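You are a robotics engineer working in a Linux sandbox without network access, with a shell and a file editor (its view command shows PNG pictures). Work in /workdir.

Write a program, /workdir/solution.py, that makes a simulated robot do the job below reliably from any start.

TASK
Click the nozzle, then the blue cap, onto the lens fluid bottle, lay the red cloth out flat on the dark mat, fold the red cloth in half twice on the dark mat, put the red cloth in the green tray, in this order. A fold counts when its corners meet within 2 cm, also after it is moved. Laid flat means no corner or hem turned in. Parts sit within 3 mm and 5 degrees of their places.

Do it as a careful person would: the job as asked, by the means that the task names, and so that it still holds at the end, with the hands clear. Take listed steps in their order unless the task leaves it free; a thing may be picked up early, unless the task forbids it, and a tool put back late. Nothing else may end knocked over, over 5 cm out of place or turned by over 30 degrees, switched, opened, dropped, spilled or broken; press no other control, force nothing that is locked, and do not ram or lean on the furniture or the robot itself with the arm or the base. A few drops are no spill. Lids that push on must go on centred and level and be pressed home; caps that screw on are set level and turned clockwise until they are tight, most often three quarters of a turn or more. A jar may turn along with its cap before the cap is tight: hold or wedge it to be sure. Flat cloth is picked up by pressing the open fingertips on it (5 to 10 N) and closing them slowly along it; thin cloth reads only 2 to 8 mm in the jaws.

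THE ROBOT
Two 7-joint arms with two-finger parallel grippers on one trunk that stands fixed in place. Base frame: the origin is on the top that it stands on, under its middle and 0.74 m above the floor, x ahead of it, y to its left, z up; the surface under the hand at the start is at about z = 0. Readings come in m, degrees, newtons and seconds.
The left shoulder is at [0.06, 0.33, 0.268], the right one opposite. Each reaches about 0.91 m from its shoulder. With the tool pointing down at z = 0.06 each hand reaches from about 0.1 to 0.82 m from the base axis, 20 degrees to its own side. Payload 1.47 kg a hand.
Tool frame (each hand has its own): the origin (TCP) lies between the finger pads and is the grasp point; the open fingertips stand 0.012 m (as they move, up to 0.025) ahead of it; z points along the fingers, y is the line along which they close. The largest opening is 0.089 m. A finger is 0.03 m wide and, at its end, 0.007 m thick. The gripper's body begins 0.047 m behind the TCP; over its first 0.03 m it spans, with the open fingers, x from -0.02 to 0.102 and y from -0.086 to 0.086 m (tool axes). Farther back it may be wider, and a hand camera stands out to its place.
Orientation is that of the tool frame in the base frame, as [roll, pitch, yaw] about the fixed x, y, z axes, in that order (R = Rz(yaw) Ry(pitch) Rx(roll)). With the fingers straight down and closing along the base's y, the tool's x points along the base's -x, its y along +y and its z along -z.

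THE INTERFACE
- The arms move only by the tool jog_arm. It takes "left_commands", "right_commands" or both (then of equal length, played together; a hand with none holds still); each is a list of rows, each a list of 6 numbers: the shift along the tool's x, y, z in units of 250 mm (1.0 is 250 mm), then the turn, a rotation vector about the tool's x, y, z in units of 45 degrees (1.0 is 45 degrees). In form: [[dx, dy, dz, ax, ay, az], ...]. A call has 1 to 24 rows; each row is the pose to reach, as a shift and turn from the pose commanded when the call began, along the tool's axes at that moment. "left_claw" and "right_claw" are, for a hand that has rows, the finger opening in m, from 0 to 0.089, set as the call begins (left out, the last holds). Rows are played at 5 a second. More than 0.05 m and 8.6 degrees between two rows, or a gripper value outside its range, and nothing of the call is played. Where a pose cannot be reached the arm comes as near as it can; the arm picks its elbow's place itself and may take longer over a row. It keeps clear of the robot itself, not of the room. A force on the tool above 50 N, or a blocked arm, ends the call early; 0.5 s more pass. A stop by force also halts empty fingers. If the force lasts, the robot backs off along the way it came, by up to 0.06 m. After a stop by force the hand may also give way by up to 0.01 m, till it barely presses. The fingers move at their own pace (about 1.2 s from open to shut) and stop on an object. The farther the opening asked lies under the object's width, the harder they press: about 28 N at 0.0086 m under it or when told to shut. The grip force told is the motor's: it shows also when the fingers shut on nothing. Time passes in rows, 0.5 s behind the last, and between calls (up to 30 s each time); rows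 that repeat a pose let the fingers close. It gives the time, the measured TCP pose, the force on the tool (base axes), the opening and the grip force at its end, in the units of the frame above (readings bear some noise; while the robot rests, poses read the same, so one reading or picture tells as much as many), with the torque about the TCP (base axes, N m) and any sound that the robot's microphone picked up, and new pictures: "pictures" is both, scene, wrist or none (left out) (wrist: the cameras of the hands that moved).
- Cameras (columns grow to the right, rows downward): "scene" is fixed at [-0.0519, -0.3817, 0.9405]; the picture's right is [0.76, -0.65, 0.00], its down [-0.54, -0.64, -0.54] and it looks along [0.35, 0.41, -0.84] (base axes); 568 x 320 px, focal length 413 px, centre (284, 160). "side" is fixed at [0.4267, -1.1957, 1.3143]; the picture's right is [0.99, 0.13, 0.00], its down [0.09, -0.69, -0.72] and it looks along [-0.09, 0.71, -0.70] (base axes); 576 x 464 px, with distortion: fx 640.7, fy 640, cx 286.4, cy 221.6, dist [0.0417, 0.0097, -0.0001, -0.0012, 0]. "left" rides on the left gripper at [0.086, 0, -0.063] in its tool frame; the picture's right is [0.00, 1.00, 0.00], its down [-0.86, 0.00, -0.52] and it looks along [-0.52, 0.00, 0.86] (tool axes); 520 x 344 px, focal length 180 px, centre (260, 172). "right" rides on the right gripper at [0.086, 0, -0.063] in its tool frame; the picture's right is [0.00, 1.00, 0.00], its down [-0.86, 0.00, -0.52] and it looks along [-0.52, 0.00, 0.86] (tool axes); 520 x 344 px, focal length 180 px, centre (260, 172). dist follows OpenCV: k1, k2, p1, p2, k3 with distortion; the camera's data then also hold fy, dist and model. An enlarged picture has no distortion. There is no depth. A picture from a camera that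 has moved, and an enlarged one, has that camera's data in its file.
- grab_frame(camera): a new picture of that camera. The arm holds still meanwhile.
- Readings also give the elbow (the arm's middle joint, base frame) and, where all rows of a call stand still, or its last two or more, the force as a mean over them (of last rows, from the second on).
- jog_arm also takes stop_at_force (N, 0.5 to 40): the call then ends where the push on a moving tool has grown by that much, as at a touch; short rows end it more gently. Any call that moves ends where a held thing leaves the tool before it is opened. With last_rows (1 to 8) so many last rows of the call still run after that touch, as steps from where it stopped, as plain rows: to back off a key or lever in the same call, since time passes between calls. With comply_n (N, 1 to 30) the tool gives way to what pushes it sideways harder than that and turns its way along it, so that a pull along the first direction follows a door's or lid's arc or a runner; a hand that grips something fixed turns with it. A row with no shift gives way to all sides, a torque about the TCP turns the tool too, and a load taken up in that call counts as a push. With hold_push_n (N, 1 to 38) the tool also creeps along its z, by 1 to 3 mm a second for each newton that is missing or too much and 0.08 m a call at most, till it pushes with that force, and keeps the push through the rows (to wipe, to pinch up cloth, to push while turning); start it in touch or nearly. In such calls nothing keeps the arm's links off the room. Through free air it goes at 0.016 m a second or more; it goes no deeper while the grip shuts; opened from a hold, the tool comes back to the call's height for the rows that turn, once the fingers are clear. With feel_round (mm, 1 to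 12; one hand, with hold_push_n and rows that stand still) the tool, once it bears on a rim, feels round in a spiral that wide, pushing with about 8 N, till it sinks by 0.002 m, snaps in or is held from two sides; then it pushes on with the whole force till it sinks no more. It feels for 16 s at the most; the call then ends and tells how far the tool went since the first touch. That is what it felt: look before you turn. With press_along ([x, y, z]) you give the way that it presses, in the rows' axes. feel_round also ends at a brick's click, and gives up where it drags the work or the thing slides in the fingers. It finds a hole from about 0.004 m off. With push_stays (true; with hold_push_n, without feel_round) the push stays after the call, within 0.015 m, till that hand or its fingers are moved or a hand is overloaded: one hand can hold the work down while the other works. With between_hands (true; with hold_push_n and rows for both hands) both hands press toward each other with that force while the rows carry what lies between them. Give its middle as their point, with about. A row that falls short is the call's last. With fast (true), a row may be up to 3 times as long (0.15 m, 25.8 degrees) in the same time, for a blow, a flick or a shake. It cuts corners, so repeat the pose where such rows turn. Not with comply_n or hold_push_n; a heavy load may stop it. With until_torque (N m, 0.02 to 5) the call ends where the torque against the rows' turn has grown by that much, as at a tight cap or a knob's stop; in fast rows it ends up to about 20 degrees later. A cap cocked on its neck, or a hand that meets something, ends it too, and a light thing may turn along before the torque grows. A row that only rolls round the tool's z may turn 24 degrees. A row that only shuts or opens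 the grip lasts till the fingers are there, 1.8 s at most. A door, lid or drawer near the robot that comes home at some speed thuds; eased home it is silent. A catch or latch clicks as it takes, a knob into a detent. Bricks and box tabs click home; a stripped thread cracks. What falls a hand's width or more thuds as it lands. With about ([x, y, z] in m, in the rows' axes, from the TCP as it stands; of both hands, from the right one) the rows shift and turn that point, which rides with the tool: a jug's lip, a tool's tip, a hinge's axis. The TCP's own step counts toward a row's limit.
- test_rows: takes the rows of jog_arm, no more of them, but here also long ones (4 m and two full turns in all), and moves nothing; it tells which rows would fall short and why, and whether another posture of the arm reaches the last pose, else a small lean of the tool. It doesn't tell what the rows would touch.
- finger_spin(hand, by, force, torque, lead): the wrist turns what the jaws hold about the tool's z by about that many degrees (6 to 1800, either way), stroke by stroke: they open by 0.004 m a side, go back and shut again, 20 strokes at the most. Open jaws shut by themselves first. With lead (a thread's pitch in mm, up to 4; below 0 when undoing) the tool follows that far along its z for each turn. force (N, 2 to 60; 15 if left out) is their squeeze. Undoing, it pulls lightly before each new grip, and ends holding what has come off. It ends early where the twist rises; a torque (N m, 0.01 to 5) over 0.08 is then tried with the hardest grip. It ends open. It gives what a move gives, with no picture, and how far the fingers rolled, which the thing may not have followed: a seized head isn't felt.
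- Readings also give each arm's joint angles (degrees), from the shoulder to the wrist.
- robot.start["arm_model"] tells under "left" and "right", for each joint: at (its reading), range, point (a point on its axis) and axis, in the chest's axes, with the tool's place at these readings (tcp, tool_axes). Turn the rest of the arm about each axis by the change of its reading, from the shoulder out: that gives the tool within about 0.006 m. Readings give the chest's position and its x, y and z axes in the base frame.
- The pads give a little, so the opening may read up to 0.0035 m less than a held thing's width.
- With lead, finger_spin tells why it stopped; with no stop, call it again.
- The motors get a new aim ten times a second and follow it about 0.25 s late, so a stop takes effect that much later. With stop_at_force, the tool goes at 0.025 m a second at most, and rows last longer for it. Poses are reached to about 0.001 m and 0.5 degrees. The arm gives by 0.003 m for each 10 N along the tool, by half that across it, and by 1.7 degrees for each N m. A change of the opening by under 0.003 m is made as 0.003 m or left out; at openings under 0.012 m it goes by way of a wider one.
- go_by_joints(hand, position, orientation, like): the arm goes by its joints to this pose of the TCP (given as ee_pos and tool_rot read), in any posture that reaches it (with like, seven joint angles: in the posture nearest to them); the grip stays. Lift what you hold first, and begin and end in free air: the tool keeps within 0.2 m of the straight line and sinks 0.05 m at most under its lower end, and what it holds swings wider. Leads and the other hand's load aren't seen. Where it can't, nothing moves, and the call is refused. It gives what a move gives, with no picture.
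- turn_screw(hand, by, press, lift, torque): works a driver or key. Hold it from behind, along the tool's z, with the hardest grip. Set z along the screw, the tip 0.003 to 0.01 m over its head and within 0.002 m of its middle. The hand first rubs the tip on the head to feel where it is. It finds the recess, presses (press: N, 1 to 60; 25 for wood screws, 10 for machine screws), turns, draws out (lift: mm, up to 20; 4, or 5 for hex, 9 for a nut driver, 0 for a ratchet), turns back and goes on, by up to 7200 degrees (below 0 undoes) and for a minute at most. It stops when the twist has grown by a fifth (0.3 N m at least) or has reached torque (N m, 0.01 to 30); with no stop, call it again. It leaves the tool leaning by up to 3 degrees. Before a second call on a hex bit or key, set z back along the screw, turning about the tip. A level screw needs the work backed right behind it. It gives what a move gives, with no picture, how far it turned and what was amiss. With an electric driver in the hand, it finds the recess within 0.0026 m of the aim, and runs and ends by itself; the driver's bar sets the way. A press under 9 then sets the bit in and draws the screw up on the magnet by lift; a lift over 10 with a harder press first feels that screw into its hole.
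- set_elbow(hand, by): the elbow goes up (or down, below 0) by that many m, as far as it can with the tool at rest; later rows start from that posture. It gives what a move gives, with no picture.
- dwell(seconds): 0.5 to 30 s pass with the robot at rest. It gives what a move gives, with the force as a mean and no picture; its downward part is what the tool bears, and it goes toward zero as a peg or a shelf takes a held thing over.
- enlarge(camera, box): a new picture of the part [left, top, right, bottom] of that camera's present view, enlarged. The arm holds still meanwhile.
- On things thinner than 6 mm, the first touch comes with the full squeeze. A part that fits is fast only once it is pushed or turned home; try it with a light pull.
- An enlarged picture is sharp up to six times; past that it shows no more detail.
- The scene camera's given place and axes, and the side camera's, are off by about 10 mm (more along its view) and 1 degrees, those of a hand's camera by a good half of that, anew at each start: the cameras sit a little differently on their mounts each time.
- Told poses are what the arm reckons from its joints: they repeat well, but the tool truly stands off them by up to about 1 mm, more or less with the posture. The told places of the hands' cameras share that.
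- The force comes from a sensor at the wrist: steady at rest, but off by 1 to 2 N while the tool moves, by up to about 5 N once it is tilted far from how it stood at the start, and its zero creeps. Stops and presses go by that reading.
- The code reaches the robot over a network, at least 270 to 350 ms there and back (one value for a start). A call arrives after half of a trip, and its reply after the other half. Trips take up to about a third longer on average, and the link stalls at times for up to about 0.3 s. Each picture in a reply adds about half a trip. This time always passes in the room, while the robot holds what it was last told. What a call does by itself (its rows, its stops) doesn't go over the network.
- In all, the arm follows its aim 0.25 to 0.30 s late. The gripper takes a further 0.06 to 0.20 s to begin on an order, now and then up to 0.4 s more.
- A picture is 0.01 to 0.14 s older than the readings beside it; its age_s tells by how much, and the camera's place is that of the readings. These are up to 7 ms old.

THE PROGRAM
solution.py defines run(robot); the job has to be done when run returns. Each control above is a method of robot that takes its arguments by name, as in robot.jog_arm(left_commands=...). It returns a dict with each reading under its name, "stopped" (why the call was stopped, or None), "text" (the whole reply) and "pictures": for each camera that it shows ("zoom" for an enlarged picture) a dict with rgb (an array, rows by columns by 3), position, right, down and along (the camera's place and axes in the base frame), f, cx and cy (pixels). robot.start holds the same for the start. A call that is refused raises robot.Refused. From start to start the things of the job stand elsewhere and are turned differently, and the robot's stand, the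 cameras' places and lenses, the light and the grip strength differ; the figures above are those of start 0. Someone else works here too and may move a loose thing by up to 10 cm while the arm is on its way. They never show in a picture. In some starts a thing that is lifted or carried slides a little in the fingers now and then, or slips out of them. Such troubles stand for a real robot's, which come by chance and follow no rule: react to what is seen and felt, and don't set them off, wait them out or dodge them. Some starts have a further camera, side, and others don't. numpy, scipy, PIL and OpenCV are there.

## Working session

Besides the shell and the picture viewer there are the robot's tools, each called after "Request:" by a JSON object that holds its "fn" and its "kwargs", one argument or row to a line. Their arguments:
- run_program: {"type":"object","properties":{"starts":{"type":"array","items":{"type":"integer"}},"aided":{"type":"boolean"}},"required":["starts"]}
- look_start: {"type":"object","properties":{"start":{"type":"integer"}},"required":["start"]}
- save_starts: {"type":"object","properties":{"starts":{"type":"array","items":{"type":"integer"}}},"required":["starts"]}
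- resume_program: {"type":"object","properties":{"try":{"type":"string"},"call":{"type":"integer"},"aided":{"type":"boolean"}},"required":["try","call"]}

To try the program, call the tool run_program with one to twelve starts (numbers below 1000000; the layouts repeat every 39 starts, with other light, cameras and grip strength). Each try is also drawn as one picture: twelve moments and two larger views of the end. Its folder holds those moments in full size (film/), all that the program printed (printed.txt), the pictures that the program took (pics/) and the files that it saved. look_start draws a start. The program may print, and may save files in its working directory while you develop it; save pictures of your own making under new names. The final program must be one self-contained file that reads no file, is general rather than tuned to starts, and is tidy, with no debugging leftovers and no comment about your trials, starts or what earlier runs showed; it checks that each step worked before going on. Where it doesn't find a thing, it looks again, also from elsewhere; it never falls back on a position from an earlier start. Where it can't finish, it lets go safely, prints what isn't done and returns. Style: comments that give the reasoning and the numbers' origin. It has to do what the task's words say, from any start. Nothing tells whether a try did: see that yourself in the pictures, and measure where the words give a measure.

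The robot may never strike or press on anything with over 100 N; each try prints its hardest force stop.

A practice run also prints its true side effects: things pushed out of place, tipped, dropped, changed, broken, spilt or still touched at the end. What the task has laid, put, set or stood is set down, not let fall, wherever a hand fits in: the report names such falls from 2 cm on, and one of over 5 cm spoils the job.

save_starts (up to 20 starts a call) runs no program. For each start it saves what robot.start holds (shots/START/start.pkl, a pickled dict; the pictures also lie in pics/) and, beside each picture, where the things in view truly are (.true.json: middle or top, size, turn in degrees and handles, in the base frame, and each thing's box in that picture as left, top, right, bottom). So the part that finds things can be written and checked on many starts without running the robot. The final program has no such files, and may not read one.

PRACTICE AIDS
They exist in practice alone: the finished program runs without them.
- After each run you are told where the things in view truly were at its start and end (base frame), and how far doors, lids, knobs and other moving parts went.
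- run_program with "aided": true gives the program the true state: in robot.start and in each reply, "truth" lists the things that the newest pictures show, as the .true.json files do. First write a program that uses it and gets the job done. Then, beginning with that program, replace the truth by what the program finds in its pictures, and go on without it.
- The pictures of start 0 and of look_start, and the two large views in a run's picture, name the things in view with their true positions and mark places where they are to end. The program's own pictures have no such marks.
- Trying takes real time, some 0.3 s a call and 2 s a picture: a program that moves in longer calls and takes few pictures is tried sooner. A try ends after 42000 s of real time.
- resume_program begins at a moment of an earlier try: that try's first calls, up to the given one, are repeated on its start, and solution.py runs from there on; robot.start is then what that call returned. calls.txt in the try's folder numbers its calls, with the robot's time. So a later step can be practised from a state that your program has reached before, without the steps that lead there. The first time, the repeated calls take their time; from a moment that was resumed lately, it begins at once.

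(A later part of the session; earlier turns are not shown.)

```bash
cd /workdir; cat dev/flatten.py
```

```text
PATIENCE = 2300     # seconds of the robot's time after which no new attempt on the cloth is begun


def grips_at(shape, tip, toward):
    """Places to pinch a tip, each with the azimuth of the ridge that the jaws will raise; the best first."""
    arms = sorted(tip.arms, key=lambda arm: -arm @ toward)
    if tip.square or (shape.layered and 72 < tip.angle < 108):
        # A square corner is taken just inside one hem, best with the ridge along the line that will be
        # pulled taut; a tab stays under the outer finger, which later draws the ridge out again.
        grips = [(tip.xy + along * (0.013 + tip.turned_in) + across * 0.031, azimuth(-along))
                 for along, across in (arms, arms[::-1])]
        grips = [grip for grip in grips if shape.depth(grip[0]) > 0.007]
        if grips:
            return grips
    # Otherwise go in toward the bulk of the cloth nearby: a crease made close to a corner stays as a dog-ear.
    cloth = shape.plan.place(np.argwhere(shape.mask)[::5, ::-1])
    inward = unit(cloth[np.linalg.norm(cloth - tip.xy, axis=1) < 0.06].mean(axis=0) - tip.xy)
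    if tip.angle > 140:
        return [(tip.xy + inward * 0.031, azimuth(inward) + 90 + turn) for turn in (0, 30, -30)]
    return [(tip.xy + inward * 0.045, azimuth(-inward) + turn) for turn in (0, 35, -35)]


def pair_worth(shape, a, b):
    """How well two tips promise to open the cloth. Best are the two ends of one hem."""
    length, worth = dist(a.xy, b.xy), 0.0
    for tip, other in ((a, b), (b, a)):
        aside = np.degrees(np.arccos(np.clip(max(arm @ unit(other.xy - tip.xy) for arm in tip.arms), -1, 1)))
        worth += tip.chance * np.interp(aside, (12, 35), (2.0, 1.0))
    # Tips farther apart than a hem is long would fold the cloth to a triangle.
    return worth + np.interp(length, (0.15, 0.27, 0.305, 0.33), (0.0, 1.0, 1.0, -0.5 if shape.area < 0.4 * SIDE ** 2 else -2.5))


def hem_pairs(shape, corner):
    """(worth, corner, point) for points part of the way along a corner's two hems.

    Hung from such a pair, the cloth lets the corner's other hem fall straight, which brings out the next corner.
    """
    for way, length in itertools.product((1, -1), (0.17, 0.2, 0.145)):
        along = shape.follow(corner, way)
        beyond = along[np.linalg.norm(shape.line[along] - corner.xy, axis=1) > length]
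        if len(beyond):
            point = Tip(shape, beyond[0])
            point.angle, point.chance = 180, 0.0
            point.k = "h"  #DEV
            # Of a heap, hardly any other tip is what it seems.
            yield 2 * corner.chance + 8 * min(shape.straight_run(corner, way), 0.15) - 3 * abs(length - 0.17) \
                + (0.7 if shape.area < 0.4 * SIDE ** 2 else -0.4), corner, point


def tip_pairs(shape):
    """(worth, tip, tip) for all ways to take up a cloth that isn't open yet."""
    pairs = [(pair_worth(shape, a, b), a, b) for a, b in itertools.combinations(shape.tips, 2)]
    return pairs + [pair for tip in shape.tips if tip.chance > 0.4 for pair in hem_pairs(shape, tip)]


def side_pairs(shape, avoid):
    """(worth, corner, corner) for the four sides of an open cloth. The side toward `avoid` had better hang free."""
    tips = [shape.corner_tip(k) for k in range(4)]
    return [(5 + a.chance + b.chance - (a.turned_in > 0) - (b.turned_in > 0) - unit(a.xy + b.xy - 2 * shape.middle) @ avoid, a, b)
            for a, b in zip(tips, np.roll(tips, -1))]


class Flattener(ClothWork):
    """Lays the cloth out flat on the mat."""

    def __init__(self, bench):
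        super().__init__(bench)
        self.random = np.random.default_rng(0)
        self.begin()
        # The flat cloth is to lie as far right as tray and bottle allow, for the right arm's reach.
        mat = self.room.mat
        for y in np.arange(max(mat.middle[1] - 0.06, 0.10), mat.middle[1] + 0.08, 0.01):
            sheet = Rectangle((0.41, y), 0, (SIDE + 0.08, SIDE))
            hem = np.linspace(*sheet.corners()[2:], 9)
            if self.room.tray.outside(hem).min() > 0.04 and sheet.outside(self.room.things["bottle"]) > 0.07:
                break
        self.place = sheet.middle

    def begin(self):
        self.areas, self.missed = [], []        # the areas that led to a hang, and where a pinch came up empty
        self.chanciness = 0.0                   # grows with every hang, so that no choice is repeated for ever
        self.rehung = 0                         # how often the open cloth has been hung anew with this face up
        self.forget_lie()

    def forget_lie(self):
        """Drop what is known about the way the cloth lies now."""
        self.last_held, self.held_side, self.turned = [], np.zeros(2), False
        self.swept, self.swept_ears, self.lifted_ears, self.pulls = [], [], [], 0

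    def lay_flat(self, loose):
        """Spread the cloth by its best corners until it lies open, then sweep out what is left.

        After a fold that failed, `loose` tells where the cloth's own corners lie.
        """
        self.begin()
        setbacks = 0
        for count in itertools.count():
            if self.bench.reading["time"] > PATIENCE:
                raise Failed("the cloth would not lie flat")
            shape = self.view(tag="flat")
            try:
                if count == 0 and loose and shape.area < 0.6 * SIDE ** 2:
                    self.unfold(shape, loose)
                elif setbacks % 4 == 3:
                    # Three moves in a row have gone amiss where the cloth lies now.
                    self.fetch(shape)
                elif not self.lies_open(shape):
                    self.open_up(shape)
                elif not self.touch_up(shape, 0.0004 * np.clip(count - 2, 0, 5)):
                    return shape
                setbacks = 0
            except Setback as setback:
                print("Trying again:", setback)
                setbacks += 1

    def lies_open(self, shape):
        # Turned over, the cloth has the strip that was held lying on its top, and is that much shorter.
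        area, side = (0.64, 0.18) if self.turned else (0.78, 0.21)
        return shape.area > area * SIDE ** 2 and shape.sides.min() > side and shape.missing.max() < 0.06

    def unfold(self, shape, loose):
        """Lift a strip by the top layer at its two loose corners, or a packet at its one."""
        shape.layered = True
        for tip in shape.tips:
            tip.chance = np.exp(-min(dist(tip.xy, xy) for xy in loose) / 0.06)
        self.hang_anew(shape, tip_pairs(shape) if len(loose) == 2 else [])

    def open_up(self, shape):
        """Hang a cloth that lies in folds from its most promising tips."""
        area = shape.area / SIDE ** 2
        stuck = any(area < before + 0.03 for before in self.areas[-1:])
        self.areas.append(area)
        self.rehung = 0
        if area < 0.6 and len(self.areas) > 3 and max(self.areas[-3:]) < max(self.areas[:-3]) + 0.03:
            # Three times in vain: the hands keep taking several layers at once. Hung from one layer, the others drop.
            shape.layered, self.areas = True, []
            return self.hang_anew(shape, [])
        # The same two tips again would only bring the same result.
        self.hang_anew(shape, [(worth - 2.0 * (stuck and self.was_held(a.xy) and self.was_held(b.xy)), a, b)
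                               for worth, a, b in tip_pairs(shape)])

    def was_held(self, xy):
        return any(dist(xy, held) < 0.07 for held in self.last_held)

    def touch_up(self, shape, slack):
        """Do the one thing that the open cloth needs most. False if it lies flat already.

        Creases add up with handling and shorten the cloth, so its measures may fall short by some slack.
        """
        on_mat = self.room.mat.outside(shape.line).max() < 0.002 + 2 * slack and self.room.tray.outside(shape.line).min() > 0.005
        faults, turn_over = self.faults(shape, 0.02), False
        LOG("FAULTS", [(round(1000 * f[0]), f[1], f[2]) for f in faults if f[0] > 0.008], "angles", shape.angles.round(), "on mat", on_mat, "rehung", self.rehung)  #DEV
        # A large flap falls open when the cloth hangs. A small one has set: it is swept open if it lies on top,
        # and else lifted.
        if on_mat and (self.turned or self.rehung or max(self.faults(shape, 0.16))[0] < 0.028):
            if self.sweep_ear(shape) or (not self.turned and self.lift_ear(shape)):
                return True
            if not self.turned and not shape.ears.any():
                if self.sweep_worst(shape, faults):
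                    return True
                # Creases shorten a lane a little, but a turned hem costs 15 mm and 5 % of the area.
                if max(faults)[0] < 0.015 + slack:
                    self.pulls += 1
                    if self.pulls <= 3 and self.square_up(shape):
                        return True
                    if shape.diagonals.min() > DIAGONAL - 0.01 - slack and shape.hems.min() > SIDE - 0.01 - slack \
                            and shape.area > (SIDE - 0.0007 - slack) ** 2:
                        shape.heights = self.corner_heights(shape)
                        return False
            # What is still there after all this is folded under for good: it has to come to the top.
            has_set = any(not self.was_held(corner) for corner in shape.corners[shape.ears & (shape.angles > 119)])
            turn_over = not self.turned and (has_set or self.rehung >= 2 and (shape.ears.any() or max(faults)[0] > 0.012))
        self.rehung, self.areas = 0 if turn_over else self.rehung + 1, []
        self.hang_anew(shape, side_pairs(shape, self.held_side * (3.0 if self.turned else 0.4)), turn_over)
        return True

    def hang_anew(self, shape, pairs, turn_over=False):
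        """Spread the cloth by two tips, or if no two can be had, fetch it by one."""
        for poses, path, way in itertools.islice(self.plan_spread(shape, pairs, turn_over), 4):
            if self.feasible(poses, path):
                return self.spread(poses, path, way, shape.layered, turn_over)
        self.fetch(shape)

    def get_over(self, poses):
        try:
            self.hover(poses)
        except Setback:
            return False
        return True

    def feasible(self, poses, path):
        """Bring the hands over their grips, and ask the robot whether it could go on from there."""
        return self.get_over(poses) and self.bench.can_go({hand: [poses[hand]] + steps for hand, steps in by_hand(path).items()})

    def fetch(self, shape):
        """Lift the cloth by one tip, so that it unfolds by its weight, and draw it out on the mat."""
        options = []
        for tip in shape.tips:
            worth = tip.chance + 0.2 * self.random.random()
            for xy, ridge in grips_at(shape, tip, tip.arms[0])[:2]:
                for hand in HANDS:
                    for yaw in (ridge, ridge + 180):
                        pose = astride(hand, xy, yaw)
                        # In the end the cloth trails behind the hand as it lay, with the same face up.
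                        last = pose.yaw + wrap(azimuth(-self.DRAW[hand]) - azimuth(tip.inward))
                        twist = abs(last - arm_azimuth(hand, self.place))
                        if self.grip_room({hand: pose}) > 0 and not self.on_rim(pose):
                            cost = np.linalg.norm(pose.lean) / 30 + max(twist - 100, 0) / 200 + arm_radius(hand, xy)
                            options.append((worth - cost - 30 * strain({hand: pose}), hand, pose, last))
        if not options:
            raise Failed("the cloth shows no tip to take it by")
        _, hand, pose, last = max(options, key=lambda option: option[0])
        mark(self, [pose.xy], "fetch " + hand[0]); LOG("FETCH", hand)  #DEV
        self.hover({hand: pose})
        if self.pinch({hand: pose}, shape.layered):
            self.forget_lie()
            self.draw_out(hand, last)
        else:
            self.withdraw([hand])

    DRAW = {"left": heading(80), "right": heading(-80)}     # each hand draws toward its own side

    def draw_out(self, hand, yaw):
        """Carry the cloth, hanging from one hand, to the other side of the mat and draw it back across."""
        bench, way = self.bench, self.DRAW[hand]
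        held = bench.aim[hand].but(lean=(0, 0))
        yaw = np.clip(yaw, *(arm_azimuth(hand, self.place) + np.array([-125, 125])))
        middle = self.room.mat.middle
        ends = [Pose(self.place + way * 0.15 + (-0.05, 0.03 + aside), 0.03, yaw) for aside in np.arange(0, 0.08, 0.01)]
        end = max(ends, key=lambda end: min(self.room.margin({hand: within_reach(hand, end.but(xy=end.xy + way * 0.02))}), 0.008)).xy
        start = end - way * 0.335
        start[1] = np.clip(start[1], middle[1] - 0.13, bench.parking["left"].xy[1] - 0.22)
        # Hanging by a corner the cloth is 0.41 m long; from 0.54 m it clears the bottle.
        high = [held.but(z=0.25), held.but(z=0.54), Pose((held.xy + start) / 2, 0.54, (held.yaw + yaw) / 2),
                Pose(start, 0.48, yaw)]
        self.carry([{hand: pose} for pose in high], rest=5)
        low = [Pose(start + way * 0.01, 0.40, yaw)] + [Pose(end + way * run, z, yaw) for run, z in ((-0.025, 0.07), (0.005, 0.045), (0, 0.03))]
        self.carry([{hand: pose} for pose in low], speed=0.15)
        self.unpinch([hand], way)
        self.room.things["cloth"] = self.place

    def plan_spread(self, shape, offers, turn_over):
        """Grips on pairs of tips that the two hands can take, with the way to carry them; the most promising first."""
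        pairs = []
        for worth, a, b in offers:
            missed = sum(min(dist(xy, a.xy), dist(xy, b.xy)) < 0.05 for xy in self.missed)
            # The arms are cramped where they draw the cloth toward the robot.
            cramped = shape.area > 0.5 * SIDE ** 2 and unit(2 * shape.middle - a.xy - b.xy)[0] > 0.4 and not turn_over
            if dist(a.xy, b.xy) > 0.12 and worth > 0:
                pairs.append((worth + self.chanciness * self.random.random() - missed - 0.7 * cramped, a, b))
        self.chanciness = min(self.chanciness + 0.1, 0.5)
        for _, a, b in sorted(pairs, key=lambda pair: -pair[0])[:12]:
            ways = [*self.ways_to_hang(shape, a, b, turn_over), *self.ways_to_hang(shape, b, a, turn_over)]
            if ways:
                LOG("PAIR", a.k, b.k, round(dist(a.xy, b.xy), 2), "worth %.2f" % _, "over", turn_over)  #DEV
                yield max(ways, key=lambda option: option[0])[1:]

    def stances(self, shape, hand, tip, toward):
        """(cost, pose) for the ways in which a hand can stand on a tip."""
        for rank, (xy, ridge) in enumerate(grips_at(shape, tip, toward)):
            for flip, lean in itertools.product((0, 180), (0, 12)):
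                # Hands that stand close have to lean away from each other.
                pose = astride(hand, xy, ridge + flip, heading(ridge) * lean * np.sign(heading(ridge) @ toward))
                if self.grip_room({hand: pose}) > 0.002 and not self.on_rim(pose):
< truncated lines 266-298 >
...+ min(self.path_room(self.lay_path(path[-1], way, self.place[1])[-1:]), 0) / 2
                yield room + way / 300 - (abs(turn) + 10 * twist) / 30000 - cost, poses, path, way

    def lay_path(self, poses, way, y):
        """Steps that draw the hanging cloth down; the last is where the hands end after letting go.

        Its lower hem hangs 0.275 m under the hands and first skims the mat, which uncurls it. Drawing it up
        to 0.04 m farther than it is long, as the mat allows, pulls pleats out. The hands land moving a little
        backward, so that the tab beyond the jaws is not tucked under.
        """
        far = min(self.room.mat.middle[0] - 0.07, 0.315)
        steps = ((0.0, 0.283), (0.06, 0.258), (0.125, 0.2), ((0.125 + far) / 2, 0.12), (far, 0.045), (far - 0.003, 0.03), (far + 0.02, 0.03))
        return [carried(upright(poses), np.array([midpoint(poses)[0] + way * run, y]), z) for run, z in steps]

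    def pull_taut(self):
        """Part the hands until the cloth between them pulls with 2 N, then ease off."""
        bench = self.bench
        poses = dict(bench.aim)
        middle, z = midpoint(poses), poses["left"].z
        # Grips on opposite corners are 0.35 m apart; a pull along that line would skew the weave.
        bench.move(carried(poses, middle, z, wider=0.34 - width(poses)), speed=0.025, stop_at_force=2)
        return carried(poses, middle, z, wider=width(bench.aim) - 0.005 - width(poses))

    def spread(self, poses, path, way, layered, turn_over):
        """Hang the cloth from two tips, pull them apart and draw it down flat across the mat."""
        bench = self.bench
        mark(self, [p.xy for p in poses.values()], "way %d" % way); LOG("WAY", way)  #DEV
        held = self.pinch(poses, layered)
        self.missed = [] if len(held) == 2 else self.missed + [poses[hand].xy for hand in HANDS if hand not in held]
        if len(held) < 2:
            return self.unpinch(HANDS)
        self.forget_lie()
        single = [hand for hand in HANDS if self.holds_one_layer(hand)]
        if layered and len(single) == 1:
            # Two hands would only lay the fold down as it is; hung from one layer, it falls open.
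            self.unpinch([OTHER[single[0]]])
            return self.go_on_alone(single)
        self.carry(path)
        taut = self.pull_taut()
        held = self.holding(HANDS)
        LOG("TAUT %.3f" % width(taut), held)  #DEV
        if len(held) < 2:
            return self.go_on_alone(held)
        bench.move(taut, rest=5)
        lays = [self.lay_path(taut, way, self.place[1] + aside) for aside in np.arange(0, 0.09, 0.01)]
        lay = max(lays, key=lambda lay: min(self.path_room(lay[3:]), 0.008))
        # The arms cut corners, so they rest before they turn back.
        self.carry(lay[:-2], speed=0.15, rest=1)
        self.carry(lay[-2:-1], speed=0.06)
        self.last_held, self.held_side, self.turned = [pose.xy for pose in lay[-1].values()], np.array([way, 0.0]), turn_over
        self.unpinch(HANDS, self.held_side)
        self.room.things["cloth"] = midpoint(lay[-1]) - self.held_side * 0.13

    def go_on_alone(self, held):
        """Send the empty hands aside, and draw the cloth out with the one that still holds it."""
        for hand in HANDS:
            if hand not in held:
                self.bench.park(hand)
        for hand in held:
            self.draw_out(hand, self.bench.aim[hand].yaw)

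    @staticmethod
    def faults(shape, inset):
        """(shortfall, side, share) for the lanes along the middle and so far inside both hems, toward each side."""
        return [(SIDE - np.ptp(shape.span(*shape.lane(side, share))), side, share)
                for side in range(4) for share in (inset, 0.5, 1 - inset)]

    def sweep_ear(self, shape):
        """Sweep once along a hem and out over a dog-ear. True if anything was done."""
        for k in np.flatnonzero(shape.ears):
            corner = shape.corners[k]
            under_strip = self.turned and (corner - shape.middle) @ self.held_side > 0
            if under_strip or any(dist(corner, xy) < 0.06 for xy in self.swept_ears):
                continue
            self.swept_ears.append(corner)
            # The hands work best side by side.
            lanes = sorted((shape.lane(k, 0.06), shape.lane(k - 1, 0.94)), key=lambda lane: abs(lane[1][0] - lane[0][0]))
            if self.sweep_lane(shape, *lanes[0], 1.5 * shape.missing[k]):
                return True
        return False

    def lift_ear(self, shape):
        """Open a dog-ear that is folded under, in two tries at most. True if anything was done.

        With the cloth lifted just inside it, the ear springs half open. The hand then goes down and inward,
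        and the ear's tip stays behind on the mat. A larger ear needs more of both, and the fingers leant out over it.
        """
        for corner, missing in zip(shape.corners[shape.ears], shape.missing[shape.ears]):
            tries, out, options = sum(dist(corner, xy) < 0.09 for xy in self.lifted_ears), unit(corner - shape.middle), []
            more = np.clip(missing - 0.015, 0, 0.025) + 0.012 * tries
            for hand, turn in itertools.product(HANDS, (90, -90)):
                grip = astride(hand, corner - out * (missing + 0.043), azimuth(out) + turn)
                path = [{hand: tipped(grip.but(xy=grip.xy - out * (0.02 + 2.3 * more) * share),
                                      out * min(1500 * more, 30) * (share < 1), 0.004 + (0.018 + 2 * more) * (1 - share))}
                        for share in (0, 0.5, 1)]
                room = min(self.grip_room({hand: grip}), *(self.room.margin({**self.bench.parking, **eased(step)}) for step in path))
                options.append((min(room, 0.01) - strain({hand: grip}) - (room < 0), room, {hand: grip}, path))
            _, room, grip, path = max(options, key=lambda option: option[0])
            LOG("LIFT room %.3f" % room, list(grip), round(1000 * missing), tries)  #DEV
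            if tries < 2 and room > 0 and self.get_over(grip):
                mark(self, [midpoint(grip)], "lift"); OUT.append("E%.0f" % (1000 * missing))  #DEV
                self.lifted_ears.append(corner)
                self.pinch(grip)
                self.carry(path[:1], speed=0.08, rest=2)
                self.carry(path[1:], speed=0.05, rest=1)
                self.unpinch(list(grip), out)
                self.pull_out(midpoint(path[-1]) + out * (missing + 0.05))
                return True
        return False

    def pull_out(self, near):
        """Draw the diagonal from the corner near this place to its full length, by the end that brings the cloth nearer home."""
        shape = self.view(tag="lifted")
        tip = min([tip.xy for tip in shape.tips] or shape.corners, key=lambda xy: dist(xy, near))
        if dist(tip, near) > 0.045:
            tip = min(shape.line, key=lambda xy: dist(xy, near))
        far, pulls = max(shape.line, key=lambda xy: (shape.middle - tip) @ xy), []
        for (a, b), short, turn in itertools.product(((far, tip), (tip, far)), (0.015, 0.035), (0, 5, -5)):
            way = unit(b - a)
            end = a + heading(azimuth(way) + turn) * (DIAGONAL - short)
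            if self.room.mat.outside(end) < 0:
                pulls.append((dist((a + end) / 2, self.place) + 5 * short + abs(turn) / 100, a + way * 0.025, b - way * 0.02, end))
        for _, *pull in sorted(pulls, key=lambda pull: pull[0]):
            if self.sweep(*pull, shape.middle):
                break

    def sweep_worst(self, shape, faults):
        """Sweep along the lane that falls shortest, unless that has proved of no use. True if anything was done."""
        options, swept = [], self.swept
        for shortfall, side, share in faults:
            start, end = shape.lane(side, share)
            # The fault lies at the end where the outline falls back, or else where the shading is uneven.
            cut = dist(start, end) - shape.span(start, end)[1]
            start, end = shape.lane(side, np.clip(share, 0.06, 0.94))
            way = unit(end - start)
            rough = shape.roughness(end - way * 0.08, end - way * 0.006)
            in_vain = [was for xy, along, was in swept if was < shortfall + 0.004
                       and dist(xy, end) < 0.06 and (along @ way > 0.7 or shortfall > 0.014)]
            if shortfall > 0.008 and not in_vain and sum(was < shortfall + 0.004 for _, _, was in swept[-2:]) < 2:
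                options.append((shortfall + 2 * cut + rough / 50 + 0.004 * way @ self.held_side, shortfall, start, end))
        for _, shortfall, start, end in sorted(options, key=lambda option: -option[0]) if len(swept) < 6 else []:
            if self.sweep_lane(shape, start, end, shortfall):
                swept.append((end, unit(end - start), shortfall))
                return True
        return False

    def sweep_lane(self, shape, start, end, shortfall):
        """Sweep out a lane's far end, with both hands or else with one. False if there is no room for either."""
        way, length = unit(end - start), dist(start, end)
        # The finger starts behind the free edge of anything that is folded back, as far as the
        # 0.125 m between the hands allow, and runs out past the hem.
        pin = np.clip(length - 0.2, 0.022, 0.045)
        begin = max(length - shortfall - 0.035, pin + 0.125)
        stop = min(SIDE + 0.012, length + 0.07)
        # Other clothes lie some 3 cm left of the mat.
        if (start + way * stop)[1] > self.room.mat.corners()[:, 1].max() + 0.012:
            return False
        return self.sweep(*(start + way * run for run in (pin, begin, stop)), shape.middle) \
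            or self.smooth(end - way * (min(shortfall, 0.03) + 0.025), way)

    def smooth(self, start, way):
        """Press the shut fingers on the cloth and open them: the rear one holds it, the front one sweeps."""
        bench, opening, options = self.bench, 0.069, []
        for hand, turn in itertools.product(HANDS, (90, -90)):
            first = astride(hand, start, azimuth(way) + turn)
            last = first.but(xy=first.xy + way * opening / 2)
            room = min(self.grip_room({hand: first}), self.grip_room({hand: last}))
            options.append((min(room, 0.015) - strain({hand: first}) - (room < 0), room, hand, first, last))
        _, room, hand, first, last = max(options, key=lambda option: option[0])
        LOG("SMOOTH room %.3f" % room, hand, start, way)  #DEV
        if room < 0 or not self.get_over({hand: first}):
            return False
        mark(self, [start, start + way * opening], "smooth")  #DEV
        self.set_on({hand: first}, 0.012)
        bench.stay([hand], 2, hold_push_n=5)
        # The fingertips draw back as they part; in steps, the push keeps up with that.
        for share in (0.4, 0.7, 1.0):
            bench.move({hand: first.toward(last, share).but(z=bench.aim[hand].z)},
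                       speed=0.035, rest=1, hold_push_n=5, claw=share * opening)
        self.withdraw([hand])
        return True

    def sweep(self, pin, start, end, middle):
        """Hold the cloth down with one hand and slide the other's fingertips over it. False if they can't."""
        bench, way, options = self.bench, unit(end - start), []
        inward = left_of(way) * np.sign(left_of(way) @ (middle - pin))
        # The arms don't cross.
        hands = [hand for hand, side in zip(HANDS, (1, -1)) if side * (end - pin)[1] > -0.08]
        for hand, (inset, back) in itertools.product(hands, ((0.0, 0), (0.0, 14), (0.03, 14))):
            # The hand that holds may lean back toward its shoulder, out of the other arm's way.
            held = heading(arm_azimuth(OTHER[hand], pin)) * back
            for lean, side, turn in np.ndindex(3, 2, 4):
                poses = {hand: by_fingertips(hand, start, azimuth(way) + 90 + 180 * side, way * 12 * lean),
                         OTHER[hand]: by_fingertips(OTHER[hand], pin + inward * inset, azimuth(way) + 90 * turn, held)}
                last = within_reach(hand, poses[hand].but(xy=poses[hand].xy + end - start))
                room = min(self.grip_room(poses), self.grip_room({**poses, hand: last}))
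                options.append((min(room, 0.015) - strain(poses) - inset / 3 - (room < 0), room, hand, poses, last))
        _, room, hand, poses, last = max(options, key=lambda option: option[0])
        LOG("SWEEP room %.3f" % room, hand, start, end)  #DEV
        if room < 0 or not self.get_over(poses):
            return False
        mark(self, [start, end], "sweep")  #DEV
        self.set_on(poses, 0.012)
        bench.stay([OTHER[hand]], 3, hold_push_n=8)
        bench.stay([hand], 2, hold_push_n=3)
        bench.move({hand: last.but(z=bench.aim[hand].z)}, speed=0.04, rest=1, hold_push_n=3)
        # A finger that drags much harder than it presses has caught in a wrinkle, and would lift the cloth.
        if -bench.force(hand)[:2] @ way > 5:
            LOG("SNAG", bench.force(hand))  #DEV
            bench.shift([hand], -way * 0.015, 0.003, speed=0.05)
            bench.stay(HANDS, 2, claw=0.025)
        self.withdraw(HANDS)
        return True

    def square_up(self, shape):
        """Pull the shorter diagonal out: a woven cloth keeps a skew, which would part the folded corners."""
        diagonals = shape.diagonals
        LOG("SKEW", diagonals)  #DEV
        if np.ptp(diagonals) < 0.007 and diagonals.min() > DIAGONAL - 0.008:
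            return False
        ends = shape.corners[int(np.argmin(diagonals))::2]
        for a, b in (ends, ends[::-1]):
            way = unit(b - a)
            if self.sweep(a + way * 0.04, b - way * 0.04, b + way * (np.ptp(diagonals) / 2 + 0.006 - 0.04), shape.middle):
                return True
        return False

    def corner_heights(self, shape):
        """How high the flat cloth's corners stand. Seen from aside, a raised corner moves against the lines of its hems."""
        picture = self.bench.look("left", shape.middle + (0, 0.25), 0.42, 0)
        other = find_cloth(self.bench.close_up("left", picture, at_height(shape.line, 0.002)), self.room.mat, shape.middle, 0.26)
        if other is None or dist(other.middle, shape.middle) > 0.01:
            raise Setback("the cloth is no longer where it was")
        parallax, heights = (shape.plan.camera - other.plan.camera)[:2] / 0.42, []
        for corner in shape.corners:
            out = unit(corner - shape.middle)
            before, after = ((view.line @ out).max() - (view.corners @ out).max() for view in (shape, other))
            heights.append((after - before) * (parallax @ out) / max((parallax @ out) ** 2, 0.05))
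        LOG("HEIGHTS", (1000 * np.array(heights)).round(1), "true", [round(1000 * min(shape.C, key=lambda q: dist(q[:2], c))[2]) for c in shape.corners], "at", [round(azimuth(c - shape.middle)) for c in shape.corners], "par", parallax)  #DEV
        return np.array(heights)
```

```bash
cd /workdir; ls runs/118_start224/pics | grep png | tail -20; sed -n 340,392p runs/118_start224/calls.txt | tr '\n' ';'; echo; ls runs/118_start227/pics | grep zoom.png | wc -l;  ls runs/118_start233/pics | grep zoom.png | wc -l; cat runs/118_start233/printed.txt; cat runs/118_start227/printed.txt
```

```text
237_right.png
238_zoom.png
257_left.png
258_zoom.png
285_left.png
286_zoom.png
312_left.png
313_zoom.png
340_left.png
341_zoom.png
357_left.png
358_zoom.png
373_left.png
374_zoom.png
390_left.png
391_zoom.png
393_left.png
394_zoom.png
420_left.png
421_zoom.png
340 609.7 s go_by_joints;341 612.4 s go_by_joints;342 614.4 s go_by_joints;343 614.7 s grab_frame;344 615.3 s enlarge;345 617.5 s go_by_joints;346 617.9 s grab_frame;347 618.4 s enlarge;348 621.2 s go_by_joints;349 625.7 s go_by_joints;350 627.1 s go_by_joints;351 629.0 s jog_arm;352 631.3 s jog_arm;353 633.6 s jog_arm;354 635.1 s jog_arm;355 637.0 s jog_arm;356 638.3 s jog_arm;357 640.4 s jog_arm;358 641.9 s jog_arm;359 643.2 s jog_arm;360 644.9 s jog_arm;361 650.7 s jog_arm;362 652.0 s jog_arm;363 655.9 s jog_arm;364 657.6 s jog_arm;365 659.9 s jog_arm;366 661.9 s jog_arm;367 664.0 s jog_arm;368 666.2 s go_by_joints;369 669.4 s go_by_joints;370 671.5 s jog_arm;371 674.1 s go_by_joints;372 674.4 s grab_frame;373 675.0 s enlarge;374 677.2 s go_by_joints;375 679.3 s jog_arm;376 681.6 s jog_arm;377 683.1 s jog_arm;378 684.5 s jog_arm;379 685.9 s jog_arm;380 687.2 s jog_arm;381 693.1 s jog_arm;382 694.4 s jog_arm;383 700.1 s jog_arm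;384 703.5 s jog_arm;385 709.7 s jog_arm;386 711.5 s jog_arm;387 713.6 s jog_arm;388 714.8 s jog_arm;389 716.5 s jog_arm;390 717.8 s jog_arm;391 719.0 s set_elbow;392 720.1 s jog_arm;
72
73
Trying again: the second fold is askew
Stopped: the cloth would not lie flat. Not done: lay the cloth out flat; fold the cloth twice; put the cloth in the tray.
Stopped: the cloth would not lie flat. Not done: lay the cloth out flat; fold the cloth twice; put the cloth in the tray.
```

View /workdir/runs/118_start224/film.png

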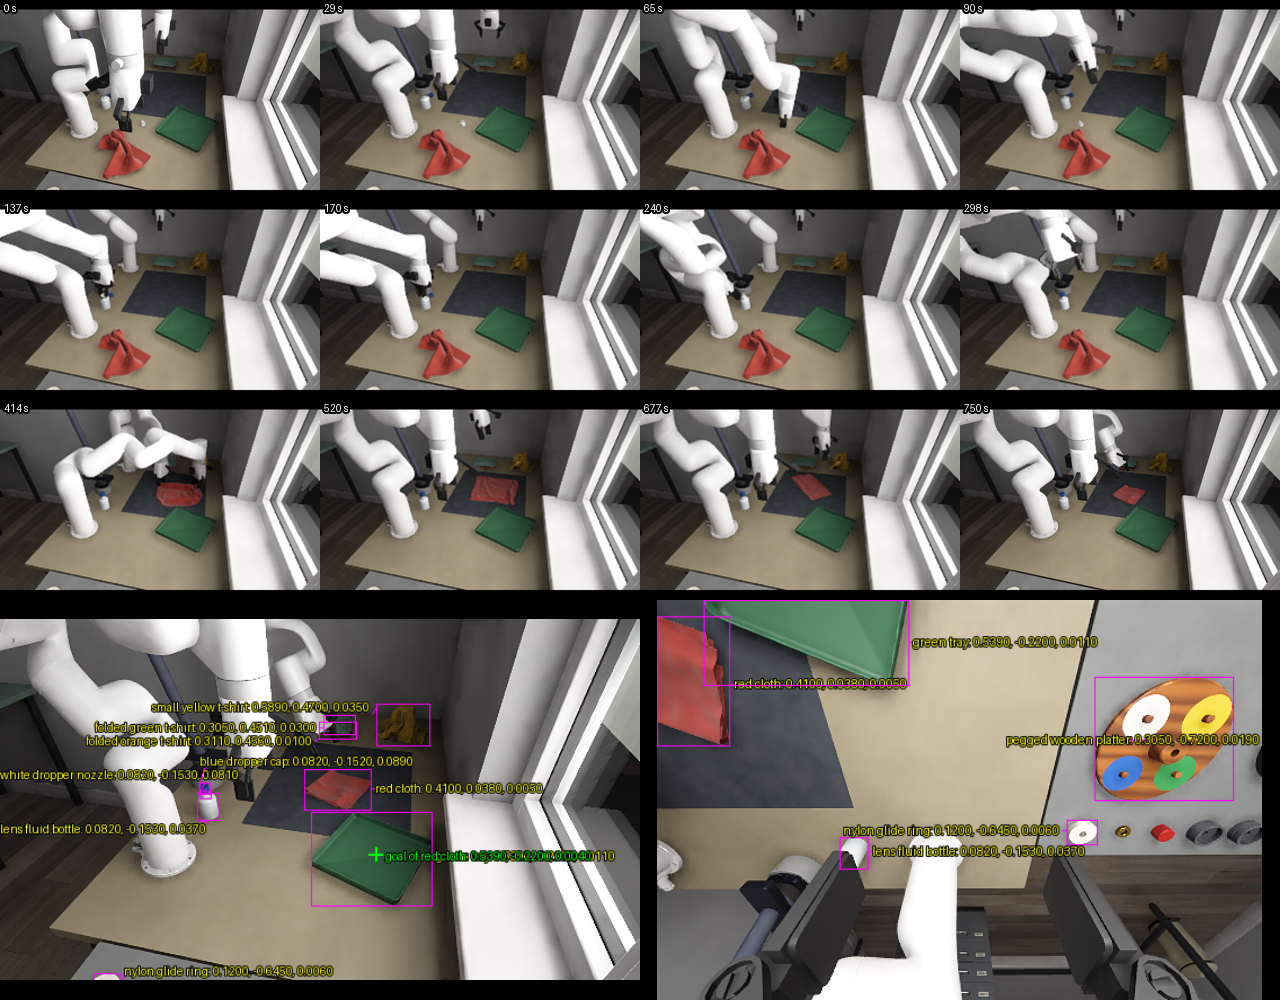

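```bash
cd /workdir; cat dev/fold.py
```

```text
class Place(collections.namedtuple("Place", "middle course face tilt floor lead")):
    """Where and how a packet is laid.

    The course is the azimuth from its middle toward its held corner; the face tells which of its halves
    lies below (1 or -1); the tilt is the hand's last; the lead is how much farther than need be it is drawn.
    """

    @property
    def front(self):
        """The way that the second fold faces."""
        return heading(self.course - 45 * self.face)

    @property
    def square(self):
        return Rectangle(self.middle, self.course + 45, (SIDE / 2, SIDE / 2))


class Folder(ClothWork):
    """Folds the flat cloth twice and takes it to the tray.

    Each fold pinches the middle line at both ends and lifts it: the halves then hang face to face,
    corner on corner, and are drawn down onto the mat together.
    """

    def __init__(self, bench):
        super().__init__(bench)
        self.loose = []     # where the cloth's own corners lie while it is folded
        self.lays = []      # the places where the packet has been laid down
        self.misses = 0     # how often the packet could not be taken up as it lies now

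    @staticmethod
    def fold_path(grips, ridge, end, tilt):
        """Two-hand poses that lift a pinched ridge, turn it to an azimuth and lay it down at `end`.

        Where the layers bend out of the jaws, the upper one takes the shorter way and so sticks out
        behind. In the end the fingers are therefore tilted back, which lessens that bend.
        """
        way, turn, middle = heading(ridge - 90), wrap(ridge - bearing(grips)), midpoint(grips)
        hang = [swung(grips, middle + (end - way * 0.235 - middle) * t, 0.178, turn * t) for t in np.linspace(0, 1, 5)]
        # The cloth lies 6 mm thick at its bend, and fingers that have bitten deeper need room too.
        low = 0.006 + (FINGERTIP - grips["right"].z) * np.cos(np.radians(tilt))
        # The ridge's distance before its last place, and its height; the halves hang 0.148 m under it.
        steps = ((0.235, 0.165), (0.225, 0.132), (0.16, 0.112), (0.065, low + 0.026), (0.022, low + 0.002))
        lay = [swung(grips, end - way * before, height, turn, tilt * (before < 0.1)) for before, height in steps]
        # Going on a little with the jaws ajar, the rear finger brushes the ridge down.
        return hang, lay, {hand: pose.but(xy=pose.xy + way * 0.037, z=pose.z + 0.004) for hand, pose in lay[-1].items()}

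    def lay_fold(self, grips, ridge, end, tilt):
        bench, way = self.bench, heading(ridge - 90)
        hang, lay, brush = self.fold_path(grips, ridge, end, tilt)
        self.carry(hang + lay[:1], speed=0.1, turn=28, rest=3)
        offsets(self, "hung", way)  #DEV
        self.carry(lay[1:], speed=0.12, turn=30, rest=1)
        offsets(self, "laid", way)  #DEV
        bench.stay(HANDS, 2, claw=0.022)
        bench.move(by_hand([brush, carried(brush, midpoint(brush), 0.09)]), speed=0.08)
        bench.move(above(carried(hang[-1], midpoint(brush) - way * 0.04, CLEAR)))
        offsets(self, "released", way)  #DEV
        self.room.things["cloth"] = end - way * SIDE / 4
        return way

    def strip_places(self):
        """Ridge azimuths and places for the first fold that keep the strip on the mat and free, best first."""
        mat, places = self.room.mat, []
        # The strip is left aslant, so that for the second fold the hands stand side by side.
        for ridge in (105, 115, 125, 133):
            for middle in mat.middle + np.mgrid[-0.04:0.09:0.02, -0.09:0.08:0.02].reshape(2, -1).T:
                strip = Rectangle(middle, ridge, (SIDE, SIDE / 2))
                rim = np.linspace(strip.corners(), np.roll(strip.corners(), 1, axis=0), 6)
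                if mat.outside(rim).max() < -0.015 and self.room.tray.outside(rim).min() > 0.025 \
                        and strip.outside(self.room.things["bottle"]) > 0.06:
                    places.append((dist(middle, (0.41, 0.14)) + abs(ridge - 125) / 300, ridge, middle))
        return [(ridge, middle + heading(ridge - 90) * SIDE / 4) for _, ridge, middle in sorted(places, key=lambda p: p[0])]

    def strip_grips(self, shape):
        """For each way round that the cloth can be folded, the grips that the hands have room for; the best way first.

        The half behind the ridge ends up outside the packet, where a corner that curls up would dig into
        the mat or stand off. Inside, it is held flat.
        """
        options = []
        for side in range(4):
            start, end = shape.middle_line(side)
            across = unit(end - start)
            ends, turn = (end - across * 0.015, start + across * 0.015), abs(wrap(azimuth(across) - 115))
            grips = [{hand: astride(hand, xy, azimuth(across) + flip) for hand, xy, flip in zip(HANDS, ends, flips)}
                     for flips in ((0, 180), (180, 180), (0, 0), (180, 0))]
            # Up to 2 mm, a height may be an error of measurement.
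            curl = max(*shape.heights[(shape.corners - start) @ left_of(across) > 0], 0.002)
            if turn < 130:
                options.append((curl + turn / 100000, [poses for poses in grips if self.grip_room(poses) > 0.002]))
        return [grips for _, grips in sorted(options, key=lambda option: option[0])]

    def plan_strip(self, shape):
        """Grips, ridge azimuth, place and tilt for the first fold."""
        ways, places = self.strip_grips(shape), self.strip_places()
        for tilt, grips, (ridge, end) in itertools.product((35, 20, 0), ways, places):
            for poses in grips:
                hang, lay, brush = self.fold_path(poses, ridge, end, tilt)
                if all(self.path_room([step]) > 0.001 for step in (brush, lay[0], lay[2], hang[0], hang[2])):
                    return poses, ridge, end, tilt
        raise Setback("the hands have no room for the first fold")

    def fold_once(self, shape):
        """Fold the flat cloth to a strip; returns the direction of its closed edge."""
        poses, ridge, end, tilt = self.plan_strip(shape)
        LOG("FOLD1", ridge, end, round(bearing(poses)), "tilt", tilt); sort_corners(self, shape, poses)  #DEV
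        mark(self, [p.xy for p in poses.values()], "fold1")  #DEV
        # Jaws that stall with a few of their 28 N let the ridge slip. The last tries are a quarter of the cloth's bending length off.
        if not self.take_ridge(poses, 7, (0.0, 0.0, 0.0035, -0.0035), lambda hand: self.bench.reading[hand + "_grasp_force"] > 15):
            raise Setback("the first fold could not be picked up")
        self.room.ridge = float(np.clip(min(map(self.bench.opening, HANDS)), 0.0018, 0.0024))
        self.carry([carried(poses, midpoint(poses), 0.10)], speed=0.1, rest=1)
        return self.lay_fold(carried(poses, midpoint(poses), FINGERTIP, wider=0.003), ridge, end, tilt)

    def take_ridge(self, grips, push, asides, is_good):
        """Pinch until each of these hands holds a good ridge.

        From 6 mm on, a piece of cloth is wedged flat across the jaws. The hands then try again without
        a new look, which would only add a crease beside the first; `asides` tells how far off each try is.
        """
        bench = self.bench
        self.hover(grips)
        for aside in asides:
            poses = {hand: pose.but(xy=pose.xy + heading(bearing(grips) + 90) * aside) for hand, pose in grips.items()}
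            self.set_on(poses, RIDGE)
            bench.stay(poses, 3, hold_push_n=push)
            self.draw_in(poses, push)
            if len(self.shut(poses)) < len(poses):
                push = min(push + 4, 15)
            elif all(is_good(hand) and bench.opening(hand) < 0.006 for hand in poses):
                return True
            self.let_out(poses, opening=RIDGE + 0.004)
        self.withdraw(poses)
        return False

    def packet_path(self, grip, place):
        """Poses that lift the cloth by its middle, take it to a place and lay it down there, that point ahead."""
        (hand,), way, middle = grip, heading(place.course), midpoint(upright(grip))
        turn, end = wrap(place.course + 90 * place.face - bearing(grip)), place.middle + way * 0.088
        # The ridge slopes as it rises, until the corners hang nearly straight under the fingers. Every
        # third time on the mat it slopes more, so that a new try doesn't repeat the last one.
        slope = 46 if len(self.lays) % 3 == 2 and not place.floor else 40
        start = end - way * (0.28 + place.lead)
        hang = [swung(grip, middle, height, slope=slope * share) for height, share in ((0.026, 0.45), (0.045, 0.9))] \
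            + [swung(grip, middle + (start - middle) * t, 0.222, turn * t, slope=slope) for t in (0, 0.5, 1)]
        # The distance before the last place, the height (the corners hang 0.19 m under the fingers), and
        # how far the hand has come round to lay the ridge level.
        steps = ((0.268 + place.lead, 0.185, 0), (0.198 + place.lead, 0.16, 0), (0.068 + place.lead / 2, 0.055, 0.5), (0, 0.014, 1))
        lay = [swung(grip, end - way * before, place.floor + height, turn - 45 * place.face * share,
                     place.tilt * place.face * share, slope * (1 - share)) for before, height, share in steps]
        brush = lay[-1][hand].but(xy=lay[-1][hand].xy + place.front * 0.022, z=lay[-1][hand].z + 0.002)
        return [[{hand: self.room.off_wall(hand, step[hand])} for step in part] for part in (hang, lay, [{hand: brush}])]

    def places_on_mat(self):
        """Places for the packet on the mat, best first: near the tray and heading for it."""
        mat, tray, options = self.room.mat, self.room.tray, []
        for course, tilt in itertools.product(range(-45, 1, 15), (35, 20)):
            for middle in mat.middle + np.mgrid[-0.06:0.13:0.03, -0.12:0.1:0.03].reshape(2, -1).T:
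                place = Place(middle, course, 1, tilt, 0.0, 0.0)
                if self.is_free(place, 0.05):
                    options.append((abs(wrap(azimuth(tray.middle - middle) - course)) + 100 * dist(middle, tray.middle) - tilt, place))
        return [place for _, place in sorted(options, key=lambda option: option[0])]

    def places_past_rim(self):
        """Places on the mat to which the packet's tail is drawn over the tray's rim, best first.

        The layers cling to each other more than to the mat, so on the bare mat the lowest keeps any slack
        that it has got on touching down. The rim combs that out.
        """
        tray, options = self.room.tray, []
        for course, aside, tilt in itertools.product(range(90, 160, 5), (-0.03, 0, 0.03, 0.06), (32, 12)):
            line = tray.middle + heading(course + 90) * aside + np.outer(np.arange(0, 0.42, 0.01), heading(course))
            rim = line[tray.outside(line) < 0][-1]
            places = (Place(middle, course, -1, tilt, 0.0, max(dist(middle, rim) - 0.15, 0)) for middle in line[20:])
            for place in itertools.islice((place for place in places if self.is_free(place, 0.03)), 1):
                options.append((abs(wrap(course - tray.yaw, 45)) + 200 * (place.lead + abs(aside)) - tilt, place))
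        return [place for _, place in sorted(options, key=lambda option: option[0])]

    def is_free(self, place, from_tray):
        corners = place.square.corners()
        return self.room.mat.outside(corners).max() < -0.015 and self.room.tray.outside(corners).min() > from_tray \
            and place.square.outside(self.room.things["bottle"]) > 0.04

    def places_in_tray(self):
        """Places for the packet in the tray, best first: square with it, a little back to leave the fingers room."""
        tray, options = self.room.tray, []
        for course, tilt in itertools.product(range(-90, 1, 5), (35, 20, 5)):
            middle = tray.middle - heading(course) * 0.004 - heading(course - 45) * 0.012
            options.append((abs(wrap(course + 45 - tray.yaw, 90)) - tilt / 2, Place(middle, course, 1, tilt, 0.004, 0.0)))
        return [place for _, place in sorted(options, key=lambda option: option[0])]

    def plan_packet(self, grips, places):
        """The first of these places that one of these grips has room for, and that grip; else the pair with most room."""
        options = []
        for (rank, place), grip in itertools.product(enumerate(places), grips):
            hang, lay, brush = self.packet_path(grip, place)
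            # The hanging cloth reaches 0.11 m to either side of the fingers; it must pass the bottle and the arm's post.
            run = place.middle - np.outer(np.linspace(0.2 + place.lead, 0.06, 8), heading(place.course))
            room = min(np.linalg.norm(run - self.room.things["bottle"], axis=1).min() - 0.125, arm_radius("left", run[0]) - 0.21)
            # A tilt across the arm's way uses up some of the last joint's range.
            room = min(room, *((138 - abs(pose.yaw - arm_azimuth(hand, pose.xy))) / 5000 for hand, pose in lay[-1].items()))
            if room > -0.02:
                room = min(room, self.grip_room(grip), *(self.room.margin({**self.bench.parking, **step}) for step in hang + lay + brush))
            options.append((room - 0.004 * rank / len(places), room, grip, place))
            # The balls that stand for the hand are some millimetres too large, which the narrow tray has to make use of.
            if room > (-0.003 if place.floor else 0.002):
                break
        _, room, grip, place = max(options, key=lambda option: option[0])
        LOG("PACKET room %.3f" % room, place, "yaw", [round(p.yaw) for p in grip.values()], "tray %.0f" % wrap(place.course + 45 - self.room.tray.yaw, 90))  #DEV
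        if room < -0.008:
            raise Setback("the hand has no room to lay the packet down")
        return grip, place

    def lay_packet(self, grip, place):
        """Hang the cloth from the hand that holds its middle and lay it down."""
        bench = self.bench
        hang, lay, (brush,) = self.packet_path(grip, place)
        self.carry(hang, speed=0.1, turn=25, rest=3)
        lag(self, grip, "hung", place.course + 90 * place.face)  #DEV
        self.carry(lay, speed=0.12, turn=30, rest=1)
        bench.stay(grip, 2, claw=0.022)
        bench.move(by_hand([brush, carried(brush, midpoint(brush), 0.09)]), speed=0.08)
        bench.move(above(carried(upright(brush), place.middle, CLEAR)))
        lag(self, grip, "free", place.course + 90 * place.face)  #DEV
        self.room.things["cloth"] = place.middle
        self.lays.append(place)
        self.misses = 0

    def fold_again(self, shape, closed):
        """Fold the strip to a packet, unless the grip is poor.

        Only the middle of the strip's closed edge is held, which is the middle of the whole cloth. All four
        corners are equally far from it, so they hang together, and both layers sag alike.
        """
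        hem, edge = shape.middle_line(self.closed_side(shape, closed))
        across = unit(edge - hem)
        # The fingers, 30 mm wide, overlap the edge: it ties the lower layer to the upper one.
        # Under a light push the layers slide together. More than two tries at getting both only crease
        # the strip; the top layer alone, taken nearer the edge, may still do.
        for inset, is_good in ((0.01, self.holds_layers), (0.007, lambda hand: True)):
            grip, place = self.plan_packet([{"left": astride("left", edge - across * inset, azimuth(across))}], self.next_places())
            mark(self, [p.xy for p in grip.values()], "fold2"); sort_corners(self, shape, grip)  #DEV
            if self.take_ridge(grip, 5, (0.0, 0.0), is_good):
                return self.lay_packet(grip, place)

    def next_places(self):
        """Places on the mat; those that do without the rim are for when there is no room beside the tray."""
        return self.places_past_rim() + self.places_on_mat()

    def move_packet(self, shape, hand, places):
        """Take the packet up by the corner at which it was held and lay it down anew."""
        last = self.lays[-1]
        corner = max(shape.corners, key=lambda corner: corner @ heading(last.course))
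        front = unit(np.diff(shape.lane(self.closed_side(shape, last.front), 0.5), axis=0)[0])
        # The fingers stand just inside the corner, and farther in if the lower layers don't reach it.
        inset = 0.017 + 0.007 * min(self.misses, 2)
        start = corner - left_of(front) * last.face * inset - front * 0.05
        xy = start + front * (shape.span(start, start + front)[1] - 0.017)
        grips = [{hand: self.room.off_wall(hand, astride(hand, xy, azimuth(front) + turn))} for turn in (90, -90)]
        mark(self, [xy], "move")  #DEV
        # The outer finger, 30 mm wide, stands up to 47 mm from the grip. On the tray's rim it would push the tray away.
        finger = xy + front * 0.047 + np.outer((-0.015, 0.015), left_of(front))
        if self.room.tray.outside(xy) < 0 < self.room.tray.outside(finger).max() + 0.004:
            return
        try:
            grip, place = self.plan_packet(grips, places)
            if self.scoop(hand, tipped(grip[hand], -front * 10, 0), front):
                self.lay_packet(grip, place)
        except Setback as setback:
            print("Trying again:", setback)

    def scoop(self, hand, shut, front):
        """Take all layers at a closed edge. One finger stands off the cloth and scoops the edge up against the other."""
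        bench, opening = self.bench, 0.03
        pose = shut.but(xy=shut.xy + front * (opening - 0.0055) / 2)
        self.hover({hand: pose})
        self.set_on({hand: pose}, opening, 0.018)
        bench.stay([hand], 2, hold_push_n=4)
        for share in (0.5, 1.0):
            bench.move({hand: pose.toward(shut, share).but(z=bench.aim[hand].z)},
                       rest=1, hold_push_n=4, claw=opening - share * (opening - 0.0055))
        held = self.shut([hand])
        # Hung from its top layer alone, the packet would fan out.
        if self.holds_layers(hand):
            return True
        if held:
            self.let_out([hand], front, opening)
        self.withdraw([hand])
        self.misses += 1
        return False

    def view_strip(self, closed):
        shape = self.view(tag="strip")
        self.loose = list(np.roll(shape.corners, -self.closed_side(shape, closed), axis=0)[2:])
        return shape

    def view_packet(self):
        shape = self.view(tag="packet")
        self.loose = [min(shape.corners, key=lambda corner: corner @ heading(self.lays[-1].course))]
        return shape

    def fold_twice(self, shape):
        """Fold the flat cloth to a packet; returns its shape."""
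        self.loose, self.lays = [], []
        closed = self.fold_once(shape)
        for count in range(3):
            shape = self.view_strip(closed)
            result(self, shape, "strip" if count == 0 else "again")  #DEV
            # A ridge that has been raised and let go again ruffles the strip a little.
            if not shape.is_strip(0.005 if count else 0.0):
                raise Setback("the first fold is askew")
            try:
                self.fold_again(shape, closed)
            except Setback as setback:
                print("Trying again:", setback)
            if self.lays:
                return self.settle()
        raise Setback("the strip could not be picked up")

    def settle(self):
        """Hang the packet and lay it on the mat anew until its corners meet; returns its shape.

        The layers settle a little each time, so it is done once at least. At first much less than 2 cm is
        asked for, to be sure.
        """
        for count in itertools.count():
            shape = self.view_packet()
            result(self, shape, "packet")  #DEV
            if count and shape.is_packet(0.0013 * count) and self.room.mat.outside(shape.line).max() < 0:
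                return shape
            # A packet that has fanned out isn't folded through the cloth's middle.
            if count == 5 or not shape.is_packet(0.02 if count else 0.035):
                raise Setback("the second fold is askew")
            self.move_packet(shape, "left", self.next_places())

    @staticmethod
    def closed_side(shape, front):
        return max(range(4), key=lambda side: unit(np.diff(shape.lane(side, 0.5), axis=0)[0]) @ front)

    def stow(self, shape, slack):
        """Put the packet in the tray, and see that it lies there within so much slack of a neat one's measures."""
        for count in range(8):
            if count % 3 == 2:
                # What the right hand can't take as it lies, the left one lays out anew for it.
                self.move_packet(shape, "left", self.next_places())
            else:
                self.bench.find_tray()
                self.move_packet(shape, "right", self.places_in_tray())
            shape = self.view_packet()
            result(self, shape, "tray" if self.lays[-1].floor else "packet")  #DEV
            if self.lays[-1].floor or not shape.is_packet(0.02):
                break
        if self.room.tray.outside(shape.line).max() > 0.005 or not shape.is_packet(slack):
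            raise Setback("the packet has slipped on its way to the tray")
```

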